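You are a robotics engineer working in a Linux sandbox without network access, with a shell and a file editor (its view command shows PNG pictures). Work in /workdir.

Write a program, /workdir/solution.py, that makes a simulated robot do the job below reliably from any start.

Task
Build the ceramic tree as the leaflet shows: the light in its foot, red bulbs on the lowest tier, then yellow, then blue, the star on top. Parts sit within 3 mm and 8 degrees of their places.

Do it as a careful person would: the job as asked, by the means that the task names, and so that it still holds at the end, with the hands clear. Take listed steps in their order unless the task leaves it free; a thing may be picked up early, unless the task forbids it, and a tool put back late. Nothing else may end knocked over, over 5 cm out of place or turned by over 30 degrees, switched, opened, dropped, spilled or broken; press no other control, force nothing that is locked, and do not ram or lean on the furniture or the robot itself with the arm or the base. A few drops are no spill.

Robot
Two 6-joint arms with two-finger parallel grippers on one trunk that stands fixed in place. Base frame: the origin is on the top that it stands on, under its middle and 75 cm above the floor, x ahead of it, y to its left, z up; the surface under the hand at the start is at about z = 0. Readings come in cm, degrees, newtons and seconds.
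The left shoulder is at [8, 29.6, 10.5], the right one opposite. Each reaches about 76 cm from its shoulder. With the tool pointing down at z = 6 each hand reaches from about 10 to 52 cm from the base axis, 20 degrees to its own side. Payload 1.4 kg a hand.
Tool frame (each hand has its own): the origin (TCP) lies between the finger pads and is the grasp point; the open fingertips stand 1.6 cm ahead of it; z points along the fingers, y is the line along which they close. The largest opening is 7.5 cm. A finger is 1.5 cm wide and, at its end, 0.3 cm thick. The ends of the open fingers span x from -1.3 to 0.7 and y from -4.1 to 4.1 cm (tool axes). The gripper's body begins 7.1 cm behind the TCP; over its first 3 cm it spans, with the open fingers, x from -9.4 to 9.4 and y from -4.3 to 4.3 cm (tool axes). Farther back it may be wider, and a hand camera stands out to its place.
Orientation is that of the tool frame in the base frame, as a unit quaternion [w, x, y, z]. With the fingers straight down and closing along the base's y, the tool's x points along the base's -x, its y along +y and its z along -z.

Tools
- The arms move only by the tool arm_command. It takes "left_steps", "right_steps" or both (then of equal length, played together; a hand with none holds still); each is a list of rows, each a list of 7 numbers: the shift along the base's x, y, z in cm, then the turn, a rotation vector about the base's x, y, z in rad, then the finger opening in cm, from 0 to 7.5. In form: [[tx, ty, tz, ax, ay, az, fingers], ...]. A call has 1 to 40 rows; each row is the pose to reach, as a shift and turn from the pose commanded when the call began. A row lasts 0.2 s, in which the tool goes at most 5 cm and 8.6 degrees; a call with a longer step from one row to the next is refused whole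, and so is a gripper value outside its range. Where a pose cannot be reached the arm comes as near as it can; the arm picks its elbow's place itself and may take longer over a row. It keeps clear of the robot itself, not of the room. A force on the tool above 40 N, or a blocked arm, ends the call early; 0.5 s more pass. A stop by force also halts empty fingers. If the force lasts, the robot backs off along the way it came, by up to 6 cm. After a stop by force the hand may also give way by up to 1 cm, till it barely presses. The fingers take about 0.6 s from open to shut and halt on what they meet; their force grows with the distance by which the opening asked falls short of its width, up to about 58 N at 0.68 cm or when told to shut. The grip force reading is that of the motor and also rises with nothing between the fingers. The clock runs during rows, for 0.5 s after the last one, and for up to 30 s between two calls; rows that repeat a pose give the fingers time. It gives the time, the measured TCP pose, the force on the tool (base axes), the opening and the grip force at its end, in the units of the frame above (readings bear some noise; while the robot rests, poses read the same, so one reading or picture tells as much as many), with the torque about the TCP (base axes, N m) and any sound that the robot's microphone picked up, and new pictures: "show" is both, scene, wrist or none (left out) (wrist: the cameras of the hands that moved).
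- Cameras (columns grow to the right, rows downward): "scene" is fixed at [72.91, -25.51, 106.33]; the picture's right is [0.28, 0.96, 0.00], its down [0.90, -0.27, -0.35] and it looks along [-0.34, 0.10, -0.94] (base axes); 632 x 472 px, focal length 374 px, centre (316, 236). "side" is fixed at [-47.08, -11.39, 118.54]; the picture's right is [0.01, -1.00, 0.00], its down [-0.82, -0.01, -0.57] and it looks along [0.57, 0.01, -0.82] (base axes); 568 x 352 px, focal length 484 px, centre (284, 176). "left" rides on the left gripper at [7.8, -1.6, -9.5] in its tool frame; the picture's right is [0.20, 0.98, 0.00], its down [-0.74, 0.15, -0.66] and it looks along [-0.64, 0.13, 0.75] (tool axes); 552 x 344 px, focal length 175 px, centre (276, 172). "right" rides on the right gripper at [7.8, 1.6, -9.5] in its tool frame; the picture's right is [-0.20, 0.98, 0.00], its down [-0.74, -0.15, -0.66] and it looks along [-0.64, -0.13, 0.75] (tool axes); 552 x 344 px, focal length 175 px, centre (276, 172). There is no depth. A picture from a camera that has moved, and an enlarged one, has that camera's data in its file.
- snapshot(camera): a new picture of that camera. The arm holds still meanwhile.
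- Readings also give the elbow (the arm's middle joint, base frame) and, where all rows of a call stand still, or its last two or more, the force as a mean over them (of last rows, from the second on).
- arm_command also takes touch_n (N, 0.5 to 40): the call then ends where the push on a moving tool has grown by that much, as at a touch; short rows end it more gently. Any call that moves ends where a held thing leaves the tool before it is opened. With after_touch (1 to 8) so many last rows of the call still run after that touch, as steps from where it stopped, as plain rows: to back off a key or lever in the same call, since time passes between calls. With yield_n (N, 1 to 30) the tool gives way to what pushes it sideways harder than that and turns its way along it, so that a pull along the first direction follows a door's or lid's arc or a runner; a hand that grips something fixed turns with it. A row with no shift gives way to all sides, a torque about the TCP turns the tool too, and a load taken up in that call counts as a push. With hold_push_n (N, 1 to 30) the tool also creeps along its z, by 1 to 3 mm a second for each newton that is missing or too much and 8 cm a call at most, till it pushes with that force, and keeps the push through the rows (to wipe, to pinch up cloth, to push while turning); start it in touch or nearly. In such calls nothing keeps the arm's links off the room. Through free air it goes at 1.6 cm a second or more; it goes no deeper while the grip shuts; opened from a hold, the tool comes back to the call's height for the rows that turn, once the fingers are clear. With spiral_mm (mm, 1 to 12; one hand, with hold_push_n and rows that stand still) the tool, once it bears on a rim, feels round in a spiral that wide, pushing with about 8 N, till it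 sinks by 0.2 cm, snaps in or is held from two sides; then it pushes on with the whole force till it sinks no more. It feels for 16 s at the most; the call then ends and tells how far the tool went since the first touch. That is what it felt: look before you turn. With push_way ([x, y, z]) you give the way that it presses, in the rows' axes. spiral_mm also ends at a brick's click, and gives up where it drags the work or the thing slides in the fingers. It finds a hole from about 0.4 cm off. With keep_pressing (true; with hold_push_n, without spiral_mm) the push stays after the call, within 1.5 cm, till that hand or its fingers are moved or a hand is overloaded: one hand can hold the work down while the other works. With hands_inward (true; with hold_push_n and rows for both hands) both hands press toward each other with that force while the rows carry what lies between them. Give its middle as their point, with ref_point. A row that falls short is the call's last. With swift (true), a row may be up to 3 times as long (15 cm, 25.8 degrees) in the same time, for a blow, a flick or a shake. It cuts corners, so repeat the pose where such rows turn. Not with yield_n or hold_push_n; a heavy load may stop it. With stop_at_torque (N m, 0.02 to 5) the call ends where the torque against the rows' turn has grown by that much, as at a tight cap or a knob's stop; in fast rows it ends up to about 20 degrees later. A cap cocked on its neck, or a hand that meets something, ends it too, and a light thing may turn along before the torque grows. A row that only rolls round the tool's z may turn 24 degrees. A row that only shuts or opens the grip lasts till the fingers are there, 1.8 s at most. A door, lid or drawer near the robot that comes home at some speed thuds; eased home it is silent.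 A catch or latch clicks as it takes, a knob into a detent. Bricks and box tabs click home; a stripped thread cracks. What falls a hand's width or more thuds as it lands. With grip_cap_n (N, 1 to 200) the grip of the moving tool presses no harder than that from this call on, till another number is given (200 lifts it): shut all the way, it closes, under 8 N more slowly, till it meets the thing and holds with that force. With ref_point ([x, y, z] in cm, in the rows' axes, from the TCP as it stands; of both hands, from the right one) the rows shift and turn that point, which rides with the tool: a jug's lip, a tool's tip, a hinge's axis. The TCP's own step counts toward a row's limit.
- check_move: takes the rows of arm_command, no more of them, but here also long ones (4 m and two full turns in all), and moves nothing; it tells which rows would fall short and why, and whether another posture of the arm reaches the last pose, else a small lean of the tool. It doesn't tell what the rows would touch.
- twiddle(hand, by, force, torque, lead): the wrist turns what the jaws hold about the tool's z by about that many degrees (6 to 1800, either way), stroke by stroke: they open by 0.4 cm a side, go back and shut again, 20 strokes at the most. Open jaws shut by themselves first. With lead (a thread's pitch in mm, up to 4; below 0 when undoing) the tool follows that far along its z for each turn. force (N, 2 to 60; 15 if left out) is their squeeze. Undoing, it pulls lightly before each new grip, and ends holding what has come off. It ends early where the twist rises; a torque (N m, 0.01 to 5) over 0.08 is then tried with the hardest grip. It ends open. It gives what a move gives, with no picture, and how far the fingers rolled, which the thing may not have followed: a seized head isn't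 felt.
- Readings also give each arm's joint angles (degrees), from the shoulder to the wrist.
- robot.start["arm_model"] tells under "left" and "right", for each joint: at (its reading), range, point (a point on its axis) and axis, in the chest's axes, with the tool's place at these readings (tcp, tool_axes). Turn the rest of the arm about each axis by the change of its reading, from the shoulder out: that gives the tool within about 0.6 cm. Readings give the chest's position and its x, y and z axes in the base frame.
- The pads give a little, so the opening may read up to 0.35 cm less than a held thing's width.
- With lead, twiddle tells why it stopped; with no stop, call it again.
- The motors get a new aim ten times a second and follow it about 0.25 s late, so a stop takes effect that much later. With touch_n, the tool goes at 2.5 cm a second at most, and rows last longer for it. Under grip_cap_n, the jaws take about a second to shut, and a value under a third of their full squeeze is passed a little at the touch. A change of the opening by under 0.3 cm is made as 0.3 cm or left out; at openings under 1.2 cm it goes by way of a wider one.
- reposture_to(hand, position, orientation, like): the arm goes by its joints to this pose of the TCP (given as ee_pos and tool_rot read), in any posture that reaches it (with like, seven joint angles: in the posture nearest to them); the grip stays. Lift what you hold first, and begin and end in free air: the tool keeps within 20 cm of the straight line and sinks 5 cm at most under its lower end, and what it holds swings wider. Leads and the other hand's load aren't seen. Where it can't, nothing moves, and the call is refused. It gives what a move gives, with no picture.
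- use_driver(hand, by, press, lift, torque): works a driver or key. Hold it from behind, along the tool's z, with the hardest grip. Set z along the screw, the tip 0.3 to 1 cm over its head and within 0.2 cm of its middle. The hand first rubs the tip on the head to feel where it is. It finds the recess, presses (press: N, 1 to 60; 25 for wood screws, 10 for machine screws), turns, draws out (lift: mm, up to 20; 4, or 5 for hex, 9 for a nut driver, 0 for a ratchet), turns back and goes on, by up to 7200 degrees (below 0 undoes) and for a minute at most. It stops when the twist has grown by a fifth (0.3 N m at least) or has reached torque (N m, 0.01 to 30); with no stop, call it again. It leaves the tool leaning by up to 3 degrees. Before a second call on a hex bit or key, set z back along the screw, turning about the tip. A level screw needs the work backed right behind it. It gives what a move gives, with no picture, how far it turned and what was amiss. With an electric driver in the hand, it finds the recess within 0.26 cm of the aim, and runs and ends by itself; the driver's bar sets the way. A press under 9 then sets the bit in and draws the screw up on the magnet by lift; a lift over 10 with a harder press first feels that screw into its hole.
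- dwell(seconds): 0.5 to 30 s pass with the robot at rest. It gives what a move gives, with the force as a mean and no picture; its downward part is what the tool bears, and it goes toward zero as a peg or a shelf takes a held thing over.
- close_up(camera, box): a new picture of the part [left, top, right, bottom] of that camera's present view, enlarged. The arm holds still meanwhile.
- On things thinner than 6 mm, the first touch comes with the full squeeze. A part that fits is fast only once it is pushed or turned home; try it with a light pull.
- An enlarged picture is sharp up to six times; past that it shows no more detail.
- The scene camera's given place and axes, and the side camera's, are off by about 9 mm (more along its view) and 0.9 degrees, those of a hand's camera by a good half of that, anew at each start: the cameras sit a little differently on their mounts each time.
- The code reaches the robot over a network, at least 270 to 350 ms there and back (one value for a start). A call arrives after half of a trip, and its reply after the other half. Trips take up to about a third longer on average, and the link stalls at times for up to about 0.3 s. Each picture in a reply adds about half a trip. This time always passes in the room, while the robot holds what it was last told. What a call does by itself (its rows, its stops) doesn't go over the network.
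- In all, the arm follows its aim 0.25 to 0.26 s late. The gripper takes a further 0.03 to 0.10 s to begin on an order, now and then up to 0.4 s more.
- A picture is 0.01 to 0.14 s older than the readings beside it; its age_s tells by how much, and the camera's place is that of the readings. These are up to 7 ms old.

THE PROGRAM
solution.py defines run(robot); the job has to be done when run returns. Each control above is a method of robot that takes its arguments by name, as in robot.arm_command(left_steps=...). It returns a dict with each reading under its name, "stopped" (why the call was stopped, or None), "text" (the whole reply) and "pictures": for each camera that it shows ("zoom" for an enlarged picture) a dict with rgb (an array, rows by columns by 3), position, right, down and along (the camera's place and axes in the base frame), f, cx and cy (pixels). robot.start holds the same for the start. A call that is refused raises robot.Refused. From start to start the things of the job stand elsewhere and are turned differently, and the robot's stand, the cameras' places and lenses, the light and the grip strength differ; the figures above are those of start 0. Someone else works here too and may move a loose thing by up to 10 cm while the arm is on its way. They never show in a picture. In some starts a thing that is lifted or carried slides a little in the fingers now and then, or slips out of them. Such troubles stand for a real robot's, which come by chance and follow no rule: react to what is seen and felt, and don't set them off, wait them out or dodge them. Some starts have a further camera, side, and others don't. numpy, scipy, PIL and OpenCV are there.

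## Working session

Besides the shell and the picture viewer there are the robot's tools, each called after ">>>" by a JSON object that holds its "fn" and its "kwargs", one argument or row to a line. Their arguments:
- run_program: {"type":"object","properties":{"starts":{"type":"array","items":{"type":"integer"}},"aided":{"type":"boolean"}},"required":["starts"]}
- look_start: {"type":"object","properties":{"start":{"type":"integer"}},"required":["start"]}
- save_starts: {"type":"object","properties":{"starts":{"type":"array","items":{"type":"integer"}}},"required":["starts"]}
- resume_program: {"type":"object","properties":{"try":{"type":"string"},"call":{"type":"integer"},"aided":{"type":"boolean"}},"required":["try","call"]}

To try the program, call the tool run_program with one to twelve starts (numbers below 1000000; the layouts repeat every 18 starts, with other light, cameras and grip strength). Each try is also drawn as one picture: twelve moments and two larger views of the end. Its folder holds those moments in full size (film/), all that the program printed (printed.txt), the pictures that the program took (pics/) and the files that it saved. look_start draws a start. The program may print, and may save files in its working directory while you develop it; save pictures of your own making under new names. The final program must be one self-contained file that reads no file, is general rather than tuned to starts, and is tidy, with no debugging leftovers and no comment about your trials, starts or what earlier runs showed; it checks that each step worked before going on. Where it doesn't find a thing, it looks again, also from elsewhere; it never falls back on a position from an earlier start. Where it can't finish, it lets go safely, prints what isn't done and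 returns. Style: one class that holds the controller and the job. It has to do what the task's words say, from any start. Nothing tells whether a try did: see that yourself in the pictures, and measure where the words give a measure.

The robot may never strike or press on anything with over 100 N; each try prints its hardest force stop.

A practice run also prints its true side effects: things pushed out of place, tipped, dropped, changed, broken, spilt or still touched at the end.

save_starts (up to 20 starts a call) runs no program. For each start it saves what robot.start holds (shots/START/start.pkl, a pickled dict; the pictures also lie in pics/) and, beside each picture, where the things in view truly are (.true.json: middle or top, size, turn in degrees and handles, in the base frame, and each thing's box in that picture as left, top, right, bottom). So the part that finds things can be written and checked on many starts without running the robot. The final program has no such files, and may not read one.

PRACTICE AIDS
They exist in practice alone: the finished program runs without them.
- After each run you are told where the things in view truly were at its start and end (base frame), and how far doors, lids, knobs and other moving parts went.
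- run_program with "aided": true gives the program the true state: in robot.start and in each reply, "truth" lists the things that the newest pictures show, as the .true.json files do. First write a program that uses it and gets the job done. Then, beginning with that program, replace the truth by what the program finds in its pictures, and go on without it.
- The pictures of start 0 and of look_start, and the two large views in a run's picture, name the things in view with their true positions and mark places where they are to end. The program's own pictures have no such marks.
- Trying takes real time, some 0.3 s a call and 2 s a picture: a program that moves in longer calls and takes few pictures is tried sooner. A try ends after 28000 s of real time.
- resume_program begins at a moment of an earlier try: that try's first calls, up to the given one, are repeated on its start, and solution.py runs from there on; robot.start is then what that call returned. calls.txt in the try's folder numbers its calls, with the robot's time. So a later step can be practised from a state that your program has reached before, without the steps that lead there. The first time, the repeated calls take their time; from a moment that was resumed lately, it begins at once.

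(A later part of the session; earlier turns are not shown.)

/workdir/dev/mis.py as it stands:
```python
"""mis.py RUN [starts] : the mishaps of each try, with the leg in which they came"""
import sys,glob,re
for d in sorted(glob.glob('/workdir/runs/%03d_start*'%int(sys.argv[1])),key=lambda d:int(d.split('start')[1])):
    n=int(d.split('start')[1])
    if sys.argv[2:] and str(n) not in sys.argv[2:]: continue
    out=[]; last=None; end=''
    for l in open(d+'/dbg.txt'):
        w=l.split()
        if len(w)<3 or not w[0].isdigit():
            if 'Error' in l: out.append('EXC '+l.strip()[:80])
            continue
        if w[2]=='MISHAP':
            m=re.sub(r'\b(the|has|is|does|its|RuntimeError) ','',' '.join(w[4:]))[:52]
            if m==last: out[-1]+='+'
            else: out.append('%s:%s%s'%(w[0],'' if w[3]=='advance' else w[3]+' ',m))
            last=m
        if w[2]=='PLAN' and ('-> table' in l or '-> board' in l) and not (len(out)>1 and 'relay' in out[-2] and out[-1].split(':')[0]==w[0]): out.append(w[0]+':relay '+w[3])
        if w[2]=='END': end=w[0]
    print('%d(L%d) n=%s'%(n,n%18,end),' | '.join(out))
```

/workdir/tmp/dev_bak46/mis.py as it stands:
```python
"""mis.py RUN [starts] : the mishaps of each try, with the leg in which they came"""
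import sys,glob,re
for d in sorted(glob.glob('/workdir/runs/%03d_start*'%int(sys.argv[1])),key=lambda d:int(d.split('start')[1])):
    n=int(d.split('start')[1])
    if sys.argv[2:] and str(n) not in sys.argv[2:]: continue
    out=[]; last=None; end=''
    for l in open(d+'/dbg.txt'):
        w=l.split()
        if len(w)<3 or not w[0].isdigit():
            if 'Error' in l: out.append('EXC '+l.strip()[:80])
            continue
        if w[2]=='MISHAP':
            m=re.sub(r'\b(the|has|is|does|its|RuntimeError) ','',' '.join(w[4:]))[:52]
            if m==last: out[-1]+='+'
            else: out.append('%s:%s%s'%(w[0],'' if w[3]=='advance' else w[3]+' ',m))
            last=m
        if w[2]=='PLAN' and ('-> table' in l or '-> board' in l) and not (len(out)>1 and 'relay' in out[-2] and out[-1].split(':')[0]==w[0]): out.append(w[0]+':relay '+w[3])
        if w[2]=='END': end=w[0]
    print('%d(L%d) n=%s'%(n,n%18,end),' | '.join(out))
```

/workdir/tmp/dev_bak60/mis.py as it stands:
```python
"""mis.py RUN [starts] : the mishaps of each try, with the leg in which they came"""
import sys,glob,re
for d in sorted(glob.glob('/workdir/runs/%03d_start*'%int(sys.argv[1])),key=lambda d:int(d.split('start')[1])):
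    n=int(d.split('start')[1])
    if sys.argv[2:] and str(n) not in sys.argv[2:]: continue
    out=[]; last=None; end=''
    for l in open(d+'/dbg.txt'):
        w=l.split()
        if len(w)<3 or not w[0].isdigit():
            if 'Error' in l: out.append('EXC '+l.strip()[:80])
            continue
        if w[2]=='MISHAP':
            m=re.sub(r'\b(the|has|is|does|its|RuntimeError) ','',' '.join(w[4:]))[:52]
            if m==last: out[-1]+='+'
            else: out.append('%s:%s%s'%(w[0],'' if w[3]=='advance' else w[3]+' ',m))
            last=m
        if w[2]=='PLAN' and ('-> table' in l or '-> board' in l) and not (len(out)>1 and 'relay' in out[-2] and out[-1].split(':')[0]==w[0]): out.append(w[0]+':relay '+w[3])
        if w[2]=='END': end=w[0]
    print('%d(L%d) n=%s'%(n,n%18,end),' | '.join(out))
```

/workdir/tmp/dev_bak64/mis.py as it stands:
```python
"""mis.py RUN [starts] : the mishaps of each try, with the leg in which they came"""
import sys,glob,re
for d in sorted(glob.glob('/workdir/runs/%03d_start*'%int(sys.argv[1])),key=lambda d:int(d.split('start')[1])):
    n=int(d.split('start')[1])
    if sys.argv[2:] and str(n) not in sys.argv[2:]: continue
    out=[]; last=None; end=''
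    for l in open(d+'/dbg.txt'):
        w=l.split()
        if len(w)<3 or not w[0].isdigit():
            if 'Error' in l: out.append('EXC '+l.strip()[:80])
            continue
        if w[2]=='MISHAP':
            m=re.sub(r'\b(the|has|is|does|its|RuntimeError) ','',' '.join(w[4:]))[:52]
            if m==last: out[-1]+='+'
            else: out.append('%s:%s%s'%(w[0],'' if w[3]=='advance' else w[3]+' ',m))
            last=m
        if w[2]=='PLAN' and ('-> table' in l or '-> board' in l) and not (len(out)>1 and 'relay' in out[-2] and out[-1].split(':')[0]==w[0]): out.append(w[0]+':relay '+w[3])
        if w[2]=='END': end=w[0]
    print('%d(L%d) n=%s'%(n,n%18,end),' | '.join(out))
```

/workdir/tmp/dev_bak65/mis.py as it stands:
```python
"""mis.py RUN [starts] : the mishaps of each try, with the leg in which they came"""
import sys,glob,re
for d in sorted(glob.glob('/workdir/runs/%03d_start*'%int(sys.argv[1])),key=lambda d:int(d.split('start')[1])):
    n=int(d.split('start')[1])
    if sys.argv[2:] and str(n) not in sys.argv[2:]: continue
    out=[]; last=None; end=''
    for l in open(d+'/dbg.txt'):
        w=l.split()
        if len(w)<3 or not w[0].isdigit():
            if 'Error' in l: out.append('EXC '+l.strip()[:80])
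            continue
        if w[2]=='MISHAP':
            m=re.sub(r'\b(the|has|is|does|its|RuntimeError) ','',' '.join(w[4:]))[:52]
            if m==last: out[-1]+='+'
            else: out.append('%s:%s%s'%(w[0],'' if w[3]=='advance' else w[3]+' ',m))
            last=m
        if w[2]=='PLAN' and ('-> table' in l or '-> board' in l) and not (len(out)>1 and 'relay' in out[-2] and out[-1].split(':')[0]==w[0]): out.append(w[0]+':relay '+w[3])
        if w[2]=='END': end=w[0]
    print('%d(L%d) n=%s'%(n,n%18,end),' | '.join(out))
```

>>> {"fn": "run_program", "kwargs": {
  "starts": [152,155,156,158,160,161,166,168,171,172,175,185]
}}

```text
start 152: the program ran to its end; ended at 939 s after 531 calls; force stops 0; side effects: none; picture: runs/065_start152/film.png
truly, at the start (base frame, cm): tree foot middle [37.0, -32.8, 2.8], turned 59.0 degrees; battery light middle [15.2, -19.9, 1.3], turned 155.0 degrees; large tree tier middle [49.4, -50.0, 3.0], turned 62.0 degrees; red peg bulb middle [31.0, 5.0, 1.9], turned 130.0 degrees; red peg bulb middle [40.6, -8.7, 1.9], turned 105.0 degrees; red peg bulb middle [38.9, 0.1, 1.9], turned 59.0 degrees; medium tree tier middle [64.6, -37.6, 2.8], turned -175.0 degrees; yellow peg bulb middle [15.2, -10.8, 1.9], turned 178.0 degrees; yellow peg bulb middle [50.5, -9.4, 1.9], turned 110.0 degrees; yellow peg bulb middle [28.4, -25.9, 1.9], turned -75.0 degrees; small tree tier middle [10.7, 4.6, 2.6], turned -58.0 degrees; blue peg bulb middle [34.9, -17.7, 1.9], turned -16.0 degrees; blue peg bulb middle [32.1, -1.1, 1.9], turned 24.0 degrees; blue peg bulb middle [42.4, -4.8, 1.9], turned 30.0 degrees; blue peg bulb middle [28.8, 23.6, 1.9], turned 69.0 degrees; tree tip middle [33.8, 12.3, 2.6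], turned 161.0 degrees
truly, at the end (base frame, cm): tree foot middle [37.0, -32.8, 2.8], turned 59.0 degrees; battery light middle [37.0, -32.8, 5.7], turned 123.0 degrees; large tree tier middle [37.0, -32.9, 7.0], turned 59.0 degrees; red peg bulb middle [35.3, -25.9, 6.6], turned -124.0 degrees; red peg bulb middle [44.0, -31.2, 6.6], turned 96.0 degrees; red peg bulb middle [38.7, -39.8, 6.6], turned 44.0 degrees; red peg bulb middle [30.1, -34.6, 6.6], turned 58.0 degrees; medium tree tier middle [37.1, -32.9, 11.2], turned 149.0 degrees; yellow peg bulb middle [32.1, -30.0, 11.0], turned -48.0 degrees; yellow peg bulb middle [42.0, -35.9, 11.0], turned 102.0 degrees; yellow peg bulb middle [40.0, -28.0, 11.0], turned 119.0 degrees; yellow peg bulb middle [34.1, -37.9, 11.0], turned -1.0 degrees; small tree tier middle [37.1, -32.9, 15.0], turned 150.0 degrees; blue peg bulb middle [38.2, -37.2, 15.0], turned -16.0 degrees; blue peg bulb middle [35.9, -28.6, 15.0], turned -52.0 degrees; blue peg bulb middle [32.8, -34.0, 15.0], turned 29.0 degrees
The tree is built.

start 155: the program ran to its end; ended at 785 s after 465 calls; force stops 0; side effects: none; picture: runs/065_start155/film.png
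truly, at the start (base frame, cm): tree foot middle [39.4, -21.0, 2.8], turned -44.0 degrees; battery light middle [50.9, -18.3, 1.3], turned 126.0 degrees; large tree tier middle [57.3, -49.7, 3.0], turned -55.0 degrees; red peg bulb middle [22.3, -20.3, 1.9], turned -162.0 degrees; red peg bulb middle [44.3, -11.3, 1.9], turned 123.0 degrees; red peg bulb middle [30.6, -27.5, 1.9], turned 172.0 degrees; red peg bulb middle [26.7, -38.6, 1.9], turned 120.0 degrees; medium tree tier middle [58.0, -27.4, 2.8], turned -44.0 degrees; yellow peg bulb middle [32.0, 7.7, 1.9], turned 66.0 degrees; yellow peg bulb middle [23.6, 15.8, 1.9], turned -140.0 degrees; yellow peg bulb middle [26.4, 1.8, 1.9], turned 21.0 degrees; small tree tier middle [12.9, 6.8, 2.6], turned -70.0 degrees; blue peg bulb middle [1.5, -8.4, 1.9], turned -85.0 degrees; blue peg bulb middle [28.2, 18.4, 1.9], turned -45.0 degrees; blue peg bulb middle [21.9, -29.1, 1.9], turned 56.0 degrees; blue peg bulb middle [32.7, 13.3, 1.9], turned 0.0 degrees
truly, at the end (base frame, cm): tree foot middle [39.4, -21.0, 2.8], turned -44.0 degrees; battery light middle [39.4, -21.0, 5.7], turned 158.0 degrees; large tree tier middle [39.4, -21.0, 7.0], turned -43.0 degrees; red peg bulb middle [39.2, -13.9, 6.6], turned -69.0 degrees; red peg bulb middle [46.6, -20.8, 6.6], turned 80.0 degrees; red peg bulb middle [39.7, -28.2, 6.6], turned 145.0 degrees; red peg bulb middle [32.3, -21.3, 6.6], turned 152.0 degrees; medium tree tier middle [39.4, -21.1, 11.2], turned 47.0 degrees; yellow peg bulb middle [35.2, -17.2, 11.0], turned 27.0 degrees; yellow peg bulb middle [43.4, -16.9, 11.0], turned -168.0 degrees; yellow peg bulb middle [35.5, -25.3, 11.0], turned 110.0 degrees; yellow peg bulb middle [43.7, -25.0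, 11.0], turned -21.0 degrees; small tree tier middle [39.4, -21.0, 15.0], turned -133.0 degrees; blue peg bulb middle [43.9, -20.8, 15.0], turned 157.0 degrees; blue peg bulb middle [35.0, -21.2, 15.0], turned -72.0 degrees; blue peg bulb middle [39.2, -16.6, 15.0], turned 57.0 degrees
The tree is built.

start 156: the program ran to its end; ended at 798 s after 438 calls; force stops 0; side effects: none; picture: runs/065_start156/film.png
truly, at the start (base frame, cm): tree foot middle [37.7, -2.2, 2.8], turned -97.0 degrees; battery light middle [40.7, -35.6, 1.3], turned -92.0 degrees; large tree tier middle [23.8, -37.6, 3.0], turned 54.0 degrees; red peg bulb middle [20.3, -5.7, 1.9], turned 82.0 degrees; red peg bulb middle [18.4, 0.9, 1.9], turned 91.0 degrees; red peg bulb middle [11.5, -3.4, 1.9], turned 87.0 degrees; red peg bulb middle [11.0, -10.9, 1.9], turned 54.0 degrees; medium tree tier middle [43.9, -18.8, 2.8], turned -89.0 degrees; yellow peg bulb middle [23.3, 29.1, 1.9], turned -152.0 degrees; yellow peg bulb middle [14.9, 2.9, 1.9], turned 62.0 degrees; yellow peg bulb middle [40.5, 17.2, 1.9], turned -52.0 degrees; yellow peg bulb middle [48.3, 22.3, 1.9], turned 114.0 degrees; small tree tier middle [24.4, 40.6, 2.6], turned -54.0 degrees; blue peg bulb middle [24.9, 20.9, 1.9], turned -159.0 degrees; blue peg bulb middle [23.7, -11.8, 1.9], turned 168.0 degrees; blue peg bulb middle [41.6, 40.3, 1.9], turned 21.0 degrees
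truly, at the end (base frame, cm): tree foot middle [37.7, -2.2, 2.8], turned -97.0 degrees; battery light middle [37.7, -2.3, 5.7], turned -54.0 degrees; large tree tier middle [37.6, -2.2, 7.0], turned 83.0 degrees; red peg bulb middle [33.2, 3.4, 6.6], turned 46.0 degrees; red peg bulb middle [32.0, -6.7, 6.6], turned 144.0 degrees; red peg bulb middle [42.0, -7.9, 6.6], turned 79.0 degrees; red peg bulb middle [43.3, 2.2, 6.6], turned 3.0 degrees; medium tree tier middle [37.6, -2.2, 11.2], turned -96.0 degrees; yellow peg bulb middle [43.3, -2.8, 11.0], turned -142.0 degrees; yellow peg bulb middle [37.1, -7.9, 11.0], turned 72.0 degrees; yellow peg bulb middle [38.2, 3.5, 11.0], turned -116.0 degrees; yellow peg bulb middle [31.9, -1.7, 11.0], turned 79.0 degrees; small tree tier middle [37.6, -2.3, 15.0], turned -6.0 degrees; blue peg bulb middle [40.4, -5.7, 15.0], turned -114.0 degrees; blue peg bulb middle [34.2, -5.1, 15.0], turned -137.0 degrees; blue peg bulb middle [41.1, 0.5, 15.0], turned -91.0 degrees
The tree is built.

start 158: the program ran to its end; ended at 706 s after 425 calls; force stops 0; side effects: none; picture: runs/065_start158/film.png
truly, at the start (base frame, cm): tree foot middle [36.0, -25.9, 2.8], turned -46.0 degrees; battery light middle [26.1, -37.2, 1.3], turned -176.0 degrees; large tree tier middle [50.9, -52.7, 3.0], turned -72.0 degrees; red peg bulb middle [18.8, -15.7, 1.9], turned 113.0 degrees; red peg bulb middle [26.5, 3.3, 1.9], turned 44.0 degrees; red peg bulb middle [22.6, 5.0, 1.9], turned -72.0 degrees; red peg bulb middle [37.9, 1.8, 1.9], turned 127.0 degrees; medium tree tier middle [56.8, -24.0, 2.8], turned -42.0 degrees; yellow peg bulb middle [39.4, -14.6, 1.9], turned -139.0 degrees; yellow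 peg bulb middle [7.2, -3.0, 1.9], turned 27.0 degrees; yellow peg bulb middle [43.0, -42.2, 1.9], turned 129.0 degrees; yellow peg bulb middle [20.2, -23.1, 1.9], turned -59.0 degrees; small tree tier middle [17.3, 9.7, 2.6], turned -38.0 degrees; blue peg bulb middle [45.7, -29.7, 1.9], turned 150.0 degrees; blue peg bulb middle [33.0, 10.3, 1.9], turned -116.0 degrees; blue peg bulb middle [11.8, 0.1, 1.9], turned -163.0 degrees
truly, at the end (base frame, cm): tree foot middle [36.0, -25.9, 2.8], turned -46.0 degrees; battery light middle [36.1, -25.8, 5.7], turned -162.0 degrees; large tree tier middle [36.0, -25.8, 7.0], turned -46.0 degrees; red peg bulb middle [35.9, -33.0, 6.6], turned -53.0 degrees; red peg bulb middle [28.9, -25.7, 6.6], turned -1.0 degrees; red peg bulb middle [36.1, -18.7, 6.6], turned -76.0 degrees; red peg bulb middle [43.2, -26.0, 6.6], turned 79.0 degrees; medium tree tier middle [36.0, -25.8, 11.2], turned 43.0 degrees; yellow peg bulb middle [32.0, -21.7, 11.0], turned 144.0 degrees; yellow peg bulb middle [39.9, -30.0, 11.0], turned -48.0 degrees; yellow peg bulb middle [31.8, -29.8, 11.0], turned 129.0 degrees; yellow peg bulb middle [40.1, -21.9, 11.0], turned -14.0 degrees; small tree tier middle [36.0, -25.9, 15.0], turned -136.0 degrees; blue peg bulb middle [40.4, -26.0, 15.0], turned 134.0 degrees; blue peg bulb middle [31.5, -25.7, 15.0], turned -163.0 degrees; blue peg bulb middle [36.1, -21.4, 15.0], turned 137.0 degrees
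The tree is built.

start 160: the program ran to its end; ended at 935 s after 545 calls; force stops 0; side effects: none; picture: runs/065_start160/film.png
truly, at the start (base frame, cm): tree foot middle [38.5, -22.3, 2.8], turned -45.0 degrees; battery light middle [46.1, -29.1, 1.3], turned -148.0 degrees; large tree tier middle [46.0, -49.0, 3.0], turned 70.0 degrees; red peg bulb middle [37.9, -2.8, 1.9], turned 34.0 degrees; red peg bulb middle [33.0, -36.0, 1.9], turned -71.0 degrees; red peg bulb middle [33.2, -29.9, 1.9], turned -128.0 degrees; red peg bulb middle [51.7, -32.1, 1.9], turned -30.0 degrees; medium tree tier middle [63.9, -38.2, 2.8], turned -110.0 degrees; yellow peg bulb middle [27.9, 12.1, 1.9], turned -141.0 degrees; yellow peg bulb middle [9.8, 4.7, 1.9], turned 149.0 degrees; yellow peg bulb middle [53.8, -27.8, 1.9], turned -155.0 degrees; yellow peg bulb middle [42.1, -8.9, 1.9], turned 140.0 degrees; small tree tier middle [2.7, 15.1, 2.6], turned -67.0 degrees; blue peg bulb middle [59.5, -24.3, 1.9], turned -5.0 degrees; blue peg bulb middle [22.4, -36.7, 1.9], turned 172.0 degrees; blue peg bulb middle [32.7, 1.9, 1.9], turned -14.0 degrees
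truly, at the end (base frame, cm): tree foot middle [38.6, -22.3, 2.8], turned -45.0 degrees; battery light middle [38.5, -22.2, 5.7], turned -98.0 degrees; large tree tier middle [38.5, -22.3, 7.0], turned 135.0 degrees; red peg bulb middle [38.6, -15.1, 6.6], turned 74.0 degrees; red peg bulb middle [31.4, -22.2, 6.6], turned -86.0 degrees; medium tree tier middle [38.6, -22.2, 11.2], turned -46.0 degrees; yellow peg bulb middle [34.6, -18.1, 11.0], turned 143.0 degrees; yellow peg bulb middle [42.6, -26.3, 11.0], turned 88.0 degrees; yellow peg bulb middle [42.7, -18.2, 11.0], turned -155.0 degrees; yellow peg bulb middle [34.4, -26.2, 11.0], turned 154.0 degrees; small tree tier middle [38.7, -22.2, 15.0], turned -136.0 degrees; blue peg bulb middle [38.6, -26.7, 15.0], turned 24.0 degrees; blue peg bulb middle [43.1, -22.3, 15.0], turned 172.0 degrees; blue peg bulb middle [34.2, -22.2, 15.0], turned -59.0 degrees; blue peg bulb middle [38.7, -17.8, 15.0], turned 29.0 degrees; tree tip middle [38.7, -22.3, 18.6], turned 44.0 degrees
The tree is built.

start 161: the program ran to its end; ended at 797 s after 459 calls; force stops 0; side effects: none; picture: runs/065_start161/film.png
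truly, at the start (base frame, cm): tree foot middle [38.5, -22.3, 2.8], turned -45.0 degrees; battery light middle [41.2, -37.3, 1.3], turned -84.0 degrees; large tree tier middle [68.5, -46.3, 3.0], turned 112.0 degrees; red peg bulb middle [23.2, -30.4, 1.9], turned -26.0 degrees; red peg bulb middle [53.1, -15.9, 1.9], turned 173.0 degrees; red peg bulb middle [42.9, -9.1, 1.9], turned -56.0 degrees; red peg bulb middle [22.1, -16.4, 1.9], turned -49.0 degrees; medium tree tier middle [54.9, -31.5, 2.8], turned -56.0 degrees; yellow peg bulb middle [4.0, 8.0, 1.9], turned 19.0 degrees; yellow peg bulb middle [48.7, -13.2, 1.9], turned -63.0 degrees; yellow peg bulb middle [44.6, -13.1, 1.9], turned 131.0 degrees; yellow peg bulb middle [28.4, -27.9, 1.9], turned -158.0 degrees; small tree tier middle [25.5, 13.5, 2.6], turned -66.0 degrees; blue peg bulb middle [42.7, -3.6, 1.9], turned -138.0 degrees; blue peg bulb middle [38.7, -2.5, 1.9], turned 101.0 degrees; blue peg bulb middle [8.9, -5.5, 1.9], turned 167.0 degrees
truly, at the end (base frame, cm): tree foot middle [38.9, -28.2, 2.8], turned -45.0 degrees; battery light middle [38.9, -28.2, 5.7], turned -99.0 degrees; large tree tier middle [38.9, -28.2, 7.0], turned 46.0 degrees; red peg bulb middle [38.8, -21.0, 6.6], turned 93.0 degrees; red peg bulb middle [46.1, -28.1, 6.6], turned 143.0 degrees; red peg bulb middle [31.7, -28.3, 6.6], turned -72.0 degrees; medium tree tier middle [38.9, -28.1, 11.2], turned 46.0 degrees; yellow peg bulb middle [43.0, -32.2, 11.0], turned -130.0 degrees; yellow peg bulb middle [34.8, -24.1, 11.0], turned -122.0 degrees; yellow peg bulb middle [34.9, -32.2, 11.0], turned 131.0 degrees; yellow peg bulb middle [42.9, -24.0, 11.0], turned -142.0 degrees; small tree tier middle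 [38.9, -28.0, 15.0], turned -44.0 degrees; blue peg bulb middle [43.3, -28.0, 15.0], turned -168.0 degrees; blue peg bulb middle [34.5, -28.1, 15.0], turned 56.0 degrees; blue peg bulb middle [39.0, -32.5, 15.0], turned 138.0 degrees; blue peg bulb middle [38.9, -23.6, 15.0], turned -76.0 degrees
The tree is built.

start 166: the program ran to its end; ended at 882 s after 539 calls; force stops 0; side effects: none; picture: runs/065_start166/film.png
truly, at the start (base frame, cm): tree foot middle [37.7, -22.8, 2.8], turned -41.0 degrees; battery light middle [53.1, -13.4, 1.3], turned -25.0 degrees; large tree tier middle [51.3, -45.7, 3.0], turned -54.0 degrees; red peg bulb middle [33.4, -33.0, 1.9], turned -18.0 degrees; red peg bulb middle [44.2, -12.3, 1.9], turned -77.0 degrees; red peg bulb middle [48.0, -11.7, 1.9], turned 152.0 degrees; red peg bulb middle [46.7, -7.8, 1.9], turned 41.0 degrees; medium tree tier middle [59.6, -29.5, 2.8], turned -147.0 degrees; yellow peg bulb middle [39.8, -37.3, 1.9], turned -75.0 degrees; yellow peg bulb middle [29.4, -33.4, 1.9], turned 47.0 degrees; yellow peg bulb middle [40.1, -7.6, 1.9], turned 81.0 degrees; yellow peg bulb middle [19.4, -26.9, 1.9], turned 156.0 degrees; small tree tier middle [25.2, 16.8, 2.6], turned 35.0 degrees; blue peg bulb middle [27.8, 7.7, 1.9], turned -48.0 degrees; blue peg bulb middle [48.0, -34.4, 1.9], turned -78.0 degrees; blue peg bulb middle [23.0, 3.9, 2.5], turned 123.0 degrees
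truly, at the end (base frame, cm): tree foot middle [37.7, -22.8, 2.8], turned -41.0 degrees; battery light middle [37.6, -22.8, 5.7], turned 7.0 degrees; large tree tier middle [37.7, -22.8, 7.0], turned -40.0 degrees; red peg bulb middle [38.2, -29.9, 6.6], turned -59.0 degrees; red peg bulb middle [44.8, -22.2, 6.6], turned -87.0 degrees; red peg bulb middle [30.6, -23.3, 6.6], turned 153.0 degrees; red peg bulb middle [37.1, -15.7, 6.6], turned 104.0 degrees; medium tree tier middle [37.7, -22.7, 11.2], turned -131.0 degrees; yellow peg bulb middle [41.5, -18.4, 11.0], turned -56.0 degrees; yellow peg bulb middle [33.4, -18.9, 11.0], turned 50.0 degrees; yellow peg bulb middle [33.9, -27.0, 11.0], turned 89.0 degrees; yellow peg bulb middle [42.1, -26.5, 11.0], turned 131.0 degrees; small tree tier middle [37.7, -22.7, 15.0], turned 49.0 degrees; blue peg bulb middle [37.4, -18.2, 15.0], turned -75.0 degrees; blue peg bulb middle [33.3, -23.0, 15.0], turned -104.0 degrees; blue peg bulb middle [38.0, -27.1, 15.0], turned 108.0 degrees
The tree is built.

start 168: the program ran to its end; ended at 1127 s after 635 calls; force stops 0; side effects: none; picture: runs/065_start168/film.png
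truly, at the start (base frame, cm): tree foot middle [53.1, -1.0, 2.8], turned -3.0 degrees; battery light middle [59.9, -12.9, 1.3], turned 119.0 degrees; large tree tier middle [80.0, -9.6, 3.0], turned 14.0 degrees; red peg bulb middle [9.3, -7.4, 1.9], turned 73.0 degrees; red peg bulb middle [31.3, 12.0, 1.9], turned -124.0 degrees; red peg bulb middle [9.8, 15.5, 1.9], turned 26.0 degrees; red peg bulb middle [25.8, 24.5, 1.9], turned -60.0 degrees; medium tree tier middle [69.1, 13.0, 2.8], turned -8.0 degrees; yellow peg bulb middle [31.9, 18.4, 1.9], turned -119.0 degrees; yellow peg bulb middle [65.6, -0.6, 1.9], turned -155.0 degrees; yellow peg bulb middle [29.1, -5.8, 1.9], turned 104.0 degrees; yellow peg bulb middle [16.1, 13.2, 1.9], turned -24.0 degrees; small tree tier middle [28.8, -12.8, 2.6], turned 92.0 degrees; blue peg bulb middle [49.6, -15.5, 1.9], turned -127.0 degrees; blue peg bulb middle [58.2, 8.9, 1.9], turned 84.0 degrees; blue peg bulb middle [26.3, 16.9, 1.9], turned -166.0 degrees
truly, at the end (base frame, cm): tree foot middle [41.0, -19.9, 2.8], turned 91.0 degrees; battery light middle [41.0, -19.9, 5.7], turned 105.0 degrees; large tree tier middle [41.0, -19.9, 7.0], turned 2.0 degrees; red peg bulb middle [35.7, -15.0, 6.6], turned 180.0 degrees; red peg bulb middle [36.2, -25.2, 6.6], turned -133.0 degrees; red peg bulb middle [46.3, -24.7, 6.6], turned -2.0 degrees; red peg bulb middle [45.9, -14.6, 6.6], turned -133.0 degrees; medium tree tier middle [41.1, -19.9, 11.2], turned -177.0 degrees; yellow peg bulb middle [41.3, -25.7, 11.0], turned -115.0 degrees; yellow peg bulb middle [46.8, -19.7, 11.0], turned -110.0 degrees; yellow peg bulb middle [35.3, -20.2, 11.0], turned 107.0 degrees; yellow peg bulb middle [40.8,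 -14.2, 11.0], turned 24.0 degrees; small tree tier middle [41.1, -19.9, 15.0], turned 2.0 degrees; blue peg bulb middle [44.2, -16.7, 15.0], turned -124.0 degrees; blue peg bulb middle [44.3, -23.0, 15.0], turned 72.0 degrees; blue peg bulb middle [38.0, -23.2, 15.0], turned 151.0 degrees
The tree is built.

start 171: the program ran to its end; ended at 826 s after 488 calls; force stops 0; side effects: none; picture: runs/065_start171/film.png
truly, at the start (base frame, cm): tree foot middle [36.8, -26.3, 2.8], turned -46.0 degrees; battery light middle [49.5, -36.5, 1.3], turned 110.0 degrees; large tree tier middle [56.4, -45.0, 3.0], turned -41.0 degrees; red peg bulb middle [19.8, -22.8, 1.9], turned -140.0 degrees; red peg bulb middle [20.8, 7.6, 1.9], turned -28.0 degrees; red peg bulb middle [30.4, 6.7, 1.9], turned -86.0 degrees; red peg bulb middle [24.6, -30.1, 1.9], turned -38.0 degrees; medium tree tier middle [58.0, -24.0, 2.8], turned -45.0 degrees; yellow peg bulb middle [30.3, -20.3, 1.9], turned -45.0 degrees; yellow peg bulb middle [50.9, -17.5, 1.9], turned -55.0 degrees; yellow peg bulb middle [9.5, -3.8, 1.9], turned -153.0 degrees; yellow peg bulb middle [23.5, -26.9, 1.9], turned 127.0 degrees; small tree tier middle [17.1, 19.1, 2.6], turned 177.0 degrees; blue peg bulb middle [30.4, -37.5, 1.9], turned -131.0 degrees; blue peg bulb middle [13.1, -1.9, 0.6], turned -139.0 degrees; blue peg bulb middle [45.5, -11.7, 1.9], turned 132.0 degrees
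truly, at the end (base frame, cm): tree foot middle [36.8, -26.3, 2.8], turned -46.0 degrees; large tree tier middle [36.7, -26.3, 7.0], turned 43.0 degrees; red peg bulb middle [36.9, -19.1, 6.6], turned -52.0 degrees; red peg bulb middle [43.8, -26.5, 6.6], turned -90.0 degrees; red peg bulb middle [29.5, -26.1, 6.6], turned -88.0 degrees; medium tree tier middle [36.8, -26.3, 11.2], turned -46.0 degrees; yellow peg bulb middle [40.8, -30.4, 11.0], turned 73.0 degrees; yellow peg bulb middle [32.6, -30.2, 11.0], turned -14.0 degrees; yellow peg bulb middle [32.8, -22.1, 11.0], turned 86.0 degrees; yellow peg bulb middle [40.9, -22.3, 11.0], turned 172.0 degrees; small tree tier middle [36.8, -26.2, 15.0], turned 133.0 degrees; blue peg bulb middle [37.0, -21.8, 15.0], turned -118.0 degrees; blue peg bulb middle [36.7, -30.7, 15.0], turned 161.0 degrees; blue peg bulb middle [32.4, -26.1, 15.0], turned 133.0 degrees; blue peg bulb middle [41.3, -26.4, 15.0], turned 59.0 degrees; tree tip middle [36.8, -26.2, 18.6], turned 43.0 degrees
The tree is built.

start 172: the program ran to its end; ended at 1159 s after 626 calls; force stops 0; side effects: none; picture: runs/065_start172/film.png
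truly, at the start (base frame, cm): tree foot middle [15.2, -10.2, 2.8], turned 23.0 degrees; battery light middle [29.1, -3.3, 1.3], turned 110.0 degrees; large tree tier middle [44.0, -38.7, 3.0], turned -163.0 degrees; red peg bulb middle [45.5, 15.9, 1.9], turned 130.0 degrees; red peg bulb middle [44.3, 1.3, 1.9], turned 42.0 degrees; red peg bulb middle [38.1, -0.8, 1.9], turned 130.0 degrees; red peg bulb middle [48.8, 12.4, 1.9], turned -137.0 degrees; medium tree tier middle [42.0, -16.9, 2.8], turned -94.0 degrees; yellow peg bulb middle [20.3, 12.7, 1.9], turned -167.0 degrees; yellow peg bulb middle [46.6, 27.0, 0.6], turned -139.0 degrees; yellow peg bulb middle [39.5, 47.4, 1.9], turned 144.0 degrees; small tree tier middle [50.0, 41.3, 2.6], turned -62.0 degrees; blue peg bulb middle [35.3, -5.6, 1.9], turned -70.0 degrees; blue peg bulb middle [45.1, -3.7, 1.9], turned 59.0 degrees; blue peg bulb middle [33.7, 30.5, 1.9], turned -2.0 degrees; blue peg bulb middle [46.1, 21.3, 1.9], turned 31.0 degrees
truly, at the end (base frame, cm): tree foot middle [24.0, -12.1, 2.8], turned 30.0 degrees; battery light middle [24.0, -12.1, 5.7], turned 95.0 degrees; large tree tier middle [24.1, -12.1, 7.0], turned -150.0 degrees; red peg bulb middle [31.0, -13.9, 6.6], turned 54.0 degrees; red peg bulb middle [22.2, -19.0, 6.6], turned 102.0 degrees; red peg bulb middle [17.2, -10.3, 6.6], turned -167.0 degrees; medium tree tier middle [24.1, -12.1, 11.2], turned -60.0 degrees; yellow peg bulb middle [26.9, -17.0, 11.0], turned 14.0 degrees; yellow peg bulb middle [19.1, -14.9, 11.0], turned 167.0 degrees; small tree tier middle [24.1, -12.0, 15.0], turned -150.0 degrees; blue peg bulb middle [28.4, -13.2, 15.0], turned -40.0 degrees; blue peg bulb middle [22.9, -16.3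, 15.0], turned 120.0 degrees; blue peg bulb middle [25.3, -7.7, 15.0], turned 1.0 degrees; tree tip middle [24.2, -12.1, 18.6], turned 30.0 degrees; gold star middle [24.1, -12.1, 22.6], turned -62.0 degrees
The tree is built.

start 175: the program ran to its end; ended at 915 s after 542 calls; force stops 0; side effects: none; picture: runs/065_start175/film.png
truly, at the start (base frame, cm): tree foot middle [31.5, -3.0, 2.8], turned -90.0 degrees; battery light middle [41.9, -2.4, 1.3], turned -151.0 degrees; large tree tier middle [32.9, -35.8, 3.0], turned -80.0 degrees; red peg bulb middle [11.6, 20.0, 1.9], turned -134.0 degrees; red peg bulb middle [44.5, 17.3, 1.9], turned 68.0 degrees; red peg bulb middle [19.1, -4.2, 1.9], turned -114.0 degrees; red peg bulb middle [47.1, 24.7, 1.9], turned -115.0 degrees; medium tree tier middle [33.7, -19.4, 2.8], turned -86.0 degrees; yellow peg bulb middle [45.7, 29.8, 1.9], turned -154.0 degrees; yellow peg bulb middle [47.7, -3.3, 1.9], turned 120.0 degrees; yellow peg bulb middle [50.0, -12.9, 1.9], turned -86.0 degrees; yellow peg bulb middle [46.6, 21.2, 1.9], turned 145.0 degrees; small tree tier middle [25.1, 44.7, 2.6], turned 64.0 degrees; blue peg bulb middle [25.3, 32.0, 1.9], turned 152.0 degrees; blue peg bulb middle [44.2, 13.3, 1.9], turned 47.0 degrees; blue peg bulb middle [35.3, 28.0, 0.6], turned 0.0 degrees
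truly, at the end (base frame, cm): tree foot middle [31.5, -3.0, 2.8], turned -90.0 degrees; large tree tier middle [31.5, -3.0, 7.0], turned 0.0 degrees; red peg bulb middle [36.6, -8.1, 6.6], turned -74.0 degrees; red peg bulb middle [26.5, 2.1, 6.6], turned -23.0 degrees; red peg bulb middle [26.5, -8.0, 6.6], turned -160.0 degrees; red peg bulb middle [36.6, 2.0, 6.6], turned -161.0 degrees; medium tree tier middle [31.5, -3.0, 11.2], turned 0.0 degrees; yellow peg bulb middle [25.8, -2.9, 11.0], turned 89.0 degrees; yellow peg bulb middle [31.5, 2.8, 11.0], turned 55.0 degrees; small tree tier middle [31.5, -3.0, 15.0], turned -1.0 degrees; blue peg bulb middle [28.4, 0.2, 15.0], turned 2.0 degrees; tree tip middle [31.6, -2.9, 18.6], turned -91.0 degrees; gold star middle [31.6, -2.9, 22.6], turned -91.0 degrees
The tree is built.

start 185: the program ran to its end; ended at 770 s after 438 calls; force stops 1, the hardest at 40 N; side effects: none; picture: runs/065_start185/film.png
truly, at the start (base frame, cm): tree foot middle [58.1, 7.3, 2.8], turned 82.0 degrees; battery light middle [42.7, -18.7, 1.3], turned 138.0 degrees; large tree tier middle [79.3, -15.6, 3.0], turned 14.0 degrees; red peg bulb middle [32.8, -13.8, 1.9], turned -128.0 degrees; red peg bulb middle [21.4, -7.9, 1.9], turned -111.0 degrees; red peg bulb middle [30.2, -9.0, 1.9], turned 7.0 degrees; red peg bulb middle [42.6, 9.6, 1.9], turned 137.0 degrees; medium tree tier middle [80.2, 11.1, 2.8], turned 131.0 degrees; yellow peg bulb middle [32.6, 11.5, 1.9], turned -29.0 degrees; yellow peg bulb middle [49.5, -14.4, 1.9], turned 44.0 degrees; yellow peg bulb middle [53.0, -3.2, 1.9], turned 25.0 degrees; yellow peg bulb middle [47.0, -3.3, 1.9], turned -171.0 degrees; small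 tree tier middle [24.9, 22.0, 2.6], turned -92.0 degrees; blue peg bulb middle [56.7, 17.7, 1.9], turned -151.0 degrees; blue peg bulb middle [58.1, -15.0, 1.9], turned -67.0 degrees; blue peg bulb middle [14.1, 4.4, 1.9], turned -134.0 degrees
truly, at the end (base frame, cm): tree foot middle [32.5, -23.8, 2.8], turned 0.0 degrees; battery light middle [32.5, -23.7, 5.7], turned 138.0 degrees; large tree tier middle [32.5, -23.8, 7.0], turned 0.0 degrees; red peg bulb middle [27.4, -28.8, 6.6], turned -175.0 degrees; red peg bulb middle [37.6, -28.9, 6.6], turned 175.0 degrees; red peg bulb middle [37.5, -18.8, 6.6], turned 20.0 degrees; red peg bulb middle [27.5, -18.7, 6.6], turned 48.0 degrees; medium tree tier middle [84.0, 6.0, 2.8], turned -177.0 degrees; yellow peg bulb middle [32.6, 11.5, 1.9], turned -29.0 degrees; yellow peg bulb middle [49.5, -14.4, 1.9], turned 44.0 degrees; yellow peg bulb middle [53.0, -3.2, 1.9], turned 25.0 degrees; yellow peg bulb middle [47.0, -3.3, 1.9], turned -171.0 degrees; small tree tier middle [24.9, 22.0, 2.6], turned -92.0 degrees; blue peg bulb middle [56.7, 17.7, 1.9], turned -151.0 degrees; blue peg bulb middle [58.1, -15.0, 1.9], turned -67.0 degrees; blue peg bulb middle [14.1, 4.4, 1.9], turned -134.0 degrees
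Not done: 1 x medium tier on the large tier.
Not done: 4 x yellow bulb on the medium tier.
Not done: 1 x small tier on the medium tier.
Not done: 4 x blue bulb on the small tier.
Not done: 1 x tip on the small tier.
Not done: 1 x star on the tip.
```

```bash
cd /workdir; export OMP_NUM_THREADS=1; python3 dev/mis.py 65 2>&1 | tail -40; python3 tmp/retry.py 65 | tail -20
```

```text
152(L8) n=531 100:explore LookupError no small tier to be seen
155(L11) n=465 
156(L12) n=438 
158(L14) n=425 
160(L16) n=545 43:right hand lost sight of work | 48:light not where it was
161(L17) n=459 
166(L4) n=539 406:fingers have missed blue bulb | 413:blue bulb not where it was | 413:relay blue
168(L6) n=635 37:relay foot | 277:relay medium | 454:relay blue | 542:blue bulb cannot be gripped that way
171(L9) n=488 308:relay blue | 332:blue bulb not where it was
172(L10) n=626 109:explore LookupError no foot to be seen | 175:relay foot | 339:relay yellow
175(L13) n=542 
185(L5) n=438 39:relay foot | 63:relay foot | 237:red bulb not go into place | 391:left arm was stopped: stopped in row 3 (left hand):  | 436:LookupError no medium tier can be brought to place+
065:152 170 red  15 -0.97 (-0.05 0.00|0.42) (-0.04 -0.03|0.43) (-0.04 0.06|-0.01)
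065:152 203 red  7 -1.27 (-0.04 0.01|0.70) (0.19 0.04|-0.09)
065:152 293 yell 22 -0.72 (-0.02 -0.07|0.21) (-0.04 -0.03|0.22)
065:155 316 blue 30 -0.61 (-0.05 -0.03|0.56) (-0.03 0.02|-0.01)
065:156 210 yell 22 -0.76 (-0.03 0.03|0.91) (0.10 -0.00|-0.03)
065:160 235 yell 15 -0.91 (-0.03 -0.04|0.89) (0.20 -0.00|0.90) (0.32 -0.01|0.97) (-0.03 -0.12|0.01)
065:160 366 blue 22 -0.76 (-0.04 -0.05|0.96) (0.02 0.04|0.67) (0.55 -0.00|0.79) (0.10 -0.02|-0.11)
065:160 405 blue 22 -0.75 (0.00 0.09|1.05) (0.01 0.00|0.00)
065:166 340 blue 30 -0.67 (0.00 -0.01|0.98) (-0.07 -0.01|-0.03)
065:168 251 red  45 -0.32 (-0.00 -0.05|0.93) (0.05 -0.03|-0.01)
065:168 388 yell 52 -0.15 (-0.07 -0.07|0.96) (-0.07 0.02|0.98) (0.35 -0.08|0.96) (-0.28 0.16|-0.02)
065:175 194 red  -30 -6.14 (0.00 -0.07|0.76) (0.04 0.00|-0.01)
065:175 270 yell 22 -0.78 (-0.11 0.03|1.04) (0.00 0.01|-0.02)
065:185 188 red  7 -1.31 (-0.03 -0.05|0.94) (0.08 0.07|0.92) (0.17 -0.02|0.88) (-0.06 -0.05|0.84) (0.44 0.01|0.81) (-0.22 0.08|0.80)
---
red bulb 49 44 mean [ 0.   -0.   -0.   -1.01] sd [0.04 0.04 0.04 0.27]
yellow bulb 44 39 mean [-0.    0.    0.02 -0.95] sd [0.04 0.05 0.06 0.53]
blue bulb 44 40 mean [ 0.01  0.01  0.02 -0.77] sd [0.04 0.05 0.07 0.41]
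star 11 11 mean [-0.02 -0.   -0.02 -0.44] sd [0.06 0.04 0.11 0.09]
[(38, np.float64(-0.49), np.float64(0.02), np.float64(-0.09)), (38, np.float64(-0.48), np.float64(-0.1), np.float64(-0.05)), (45, np.float64(-0.34), np.float64(-0.05), np.float64(-0.03)), (38, np.float64(-0.46), np.float64(0.01), np.float64(0.31)), (38, np.float64(-0.39), np.float64(-0.12), np.float64(-0.02)), (45, np.float64(-0.34), np.float64(-0.06), np.float64(-0.05)), (38, np.float64(-0.58), np.float64(0.01), np.float64(-0.07)), (38, np.float64(-0.53), np.float64(0.07), np.float64(-0.08)), (38, np.float64(-0.54), np.float64(0.05), np.float64(-0.11)), (45, np.float64(-0.33), np.float64(0.01), np.float64(-0.0)), (45, np.float64(-0.31), np.float64(-0.08), np.float64(-0.02))]
```

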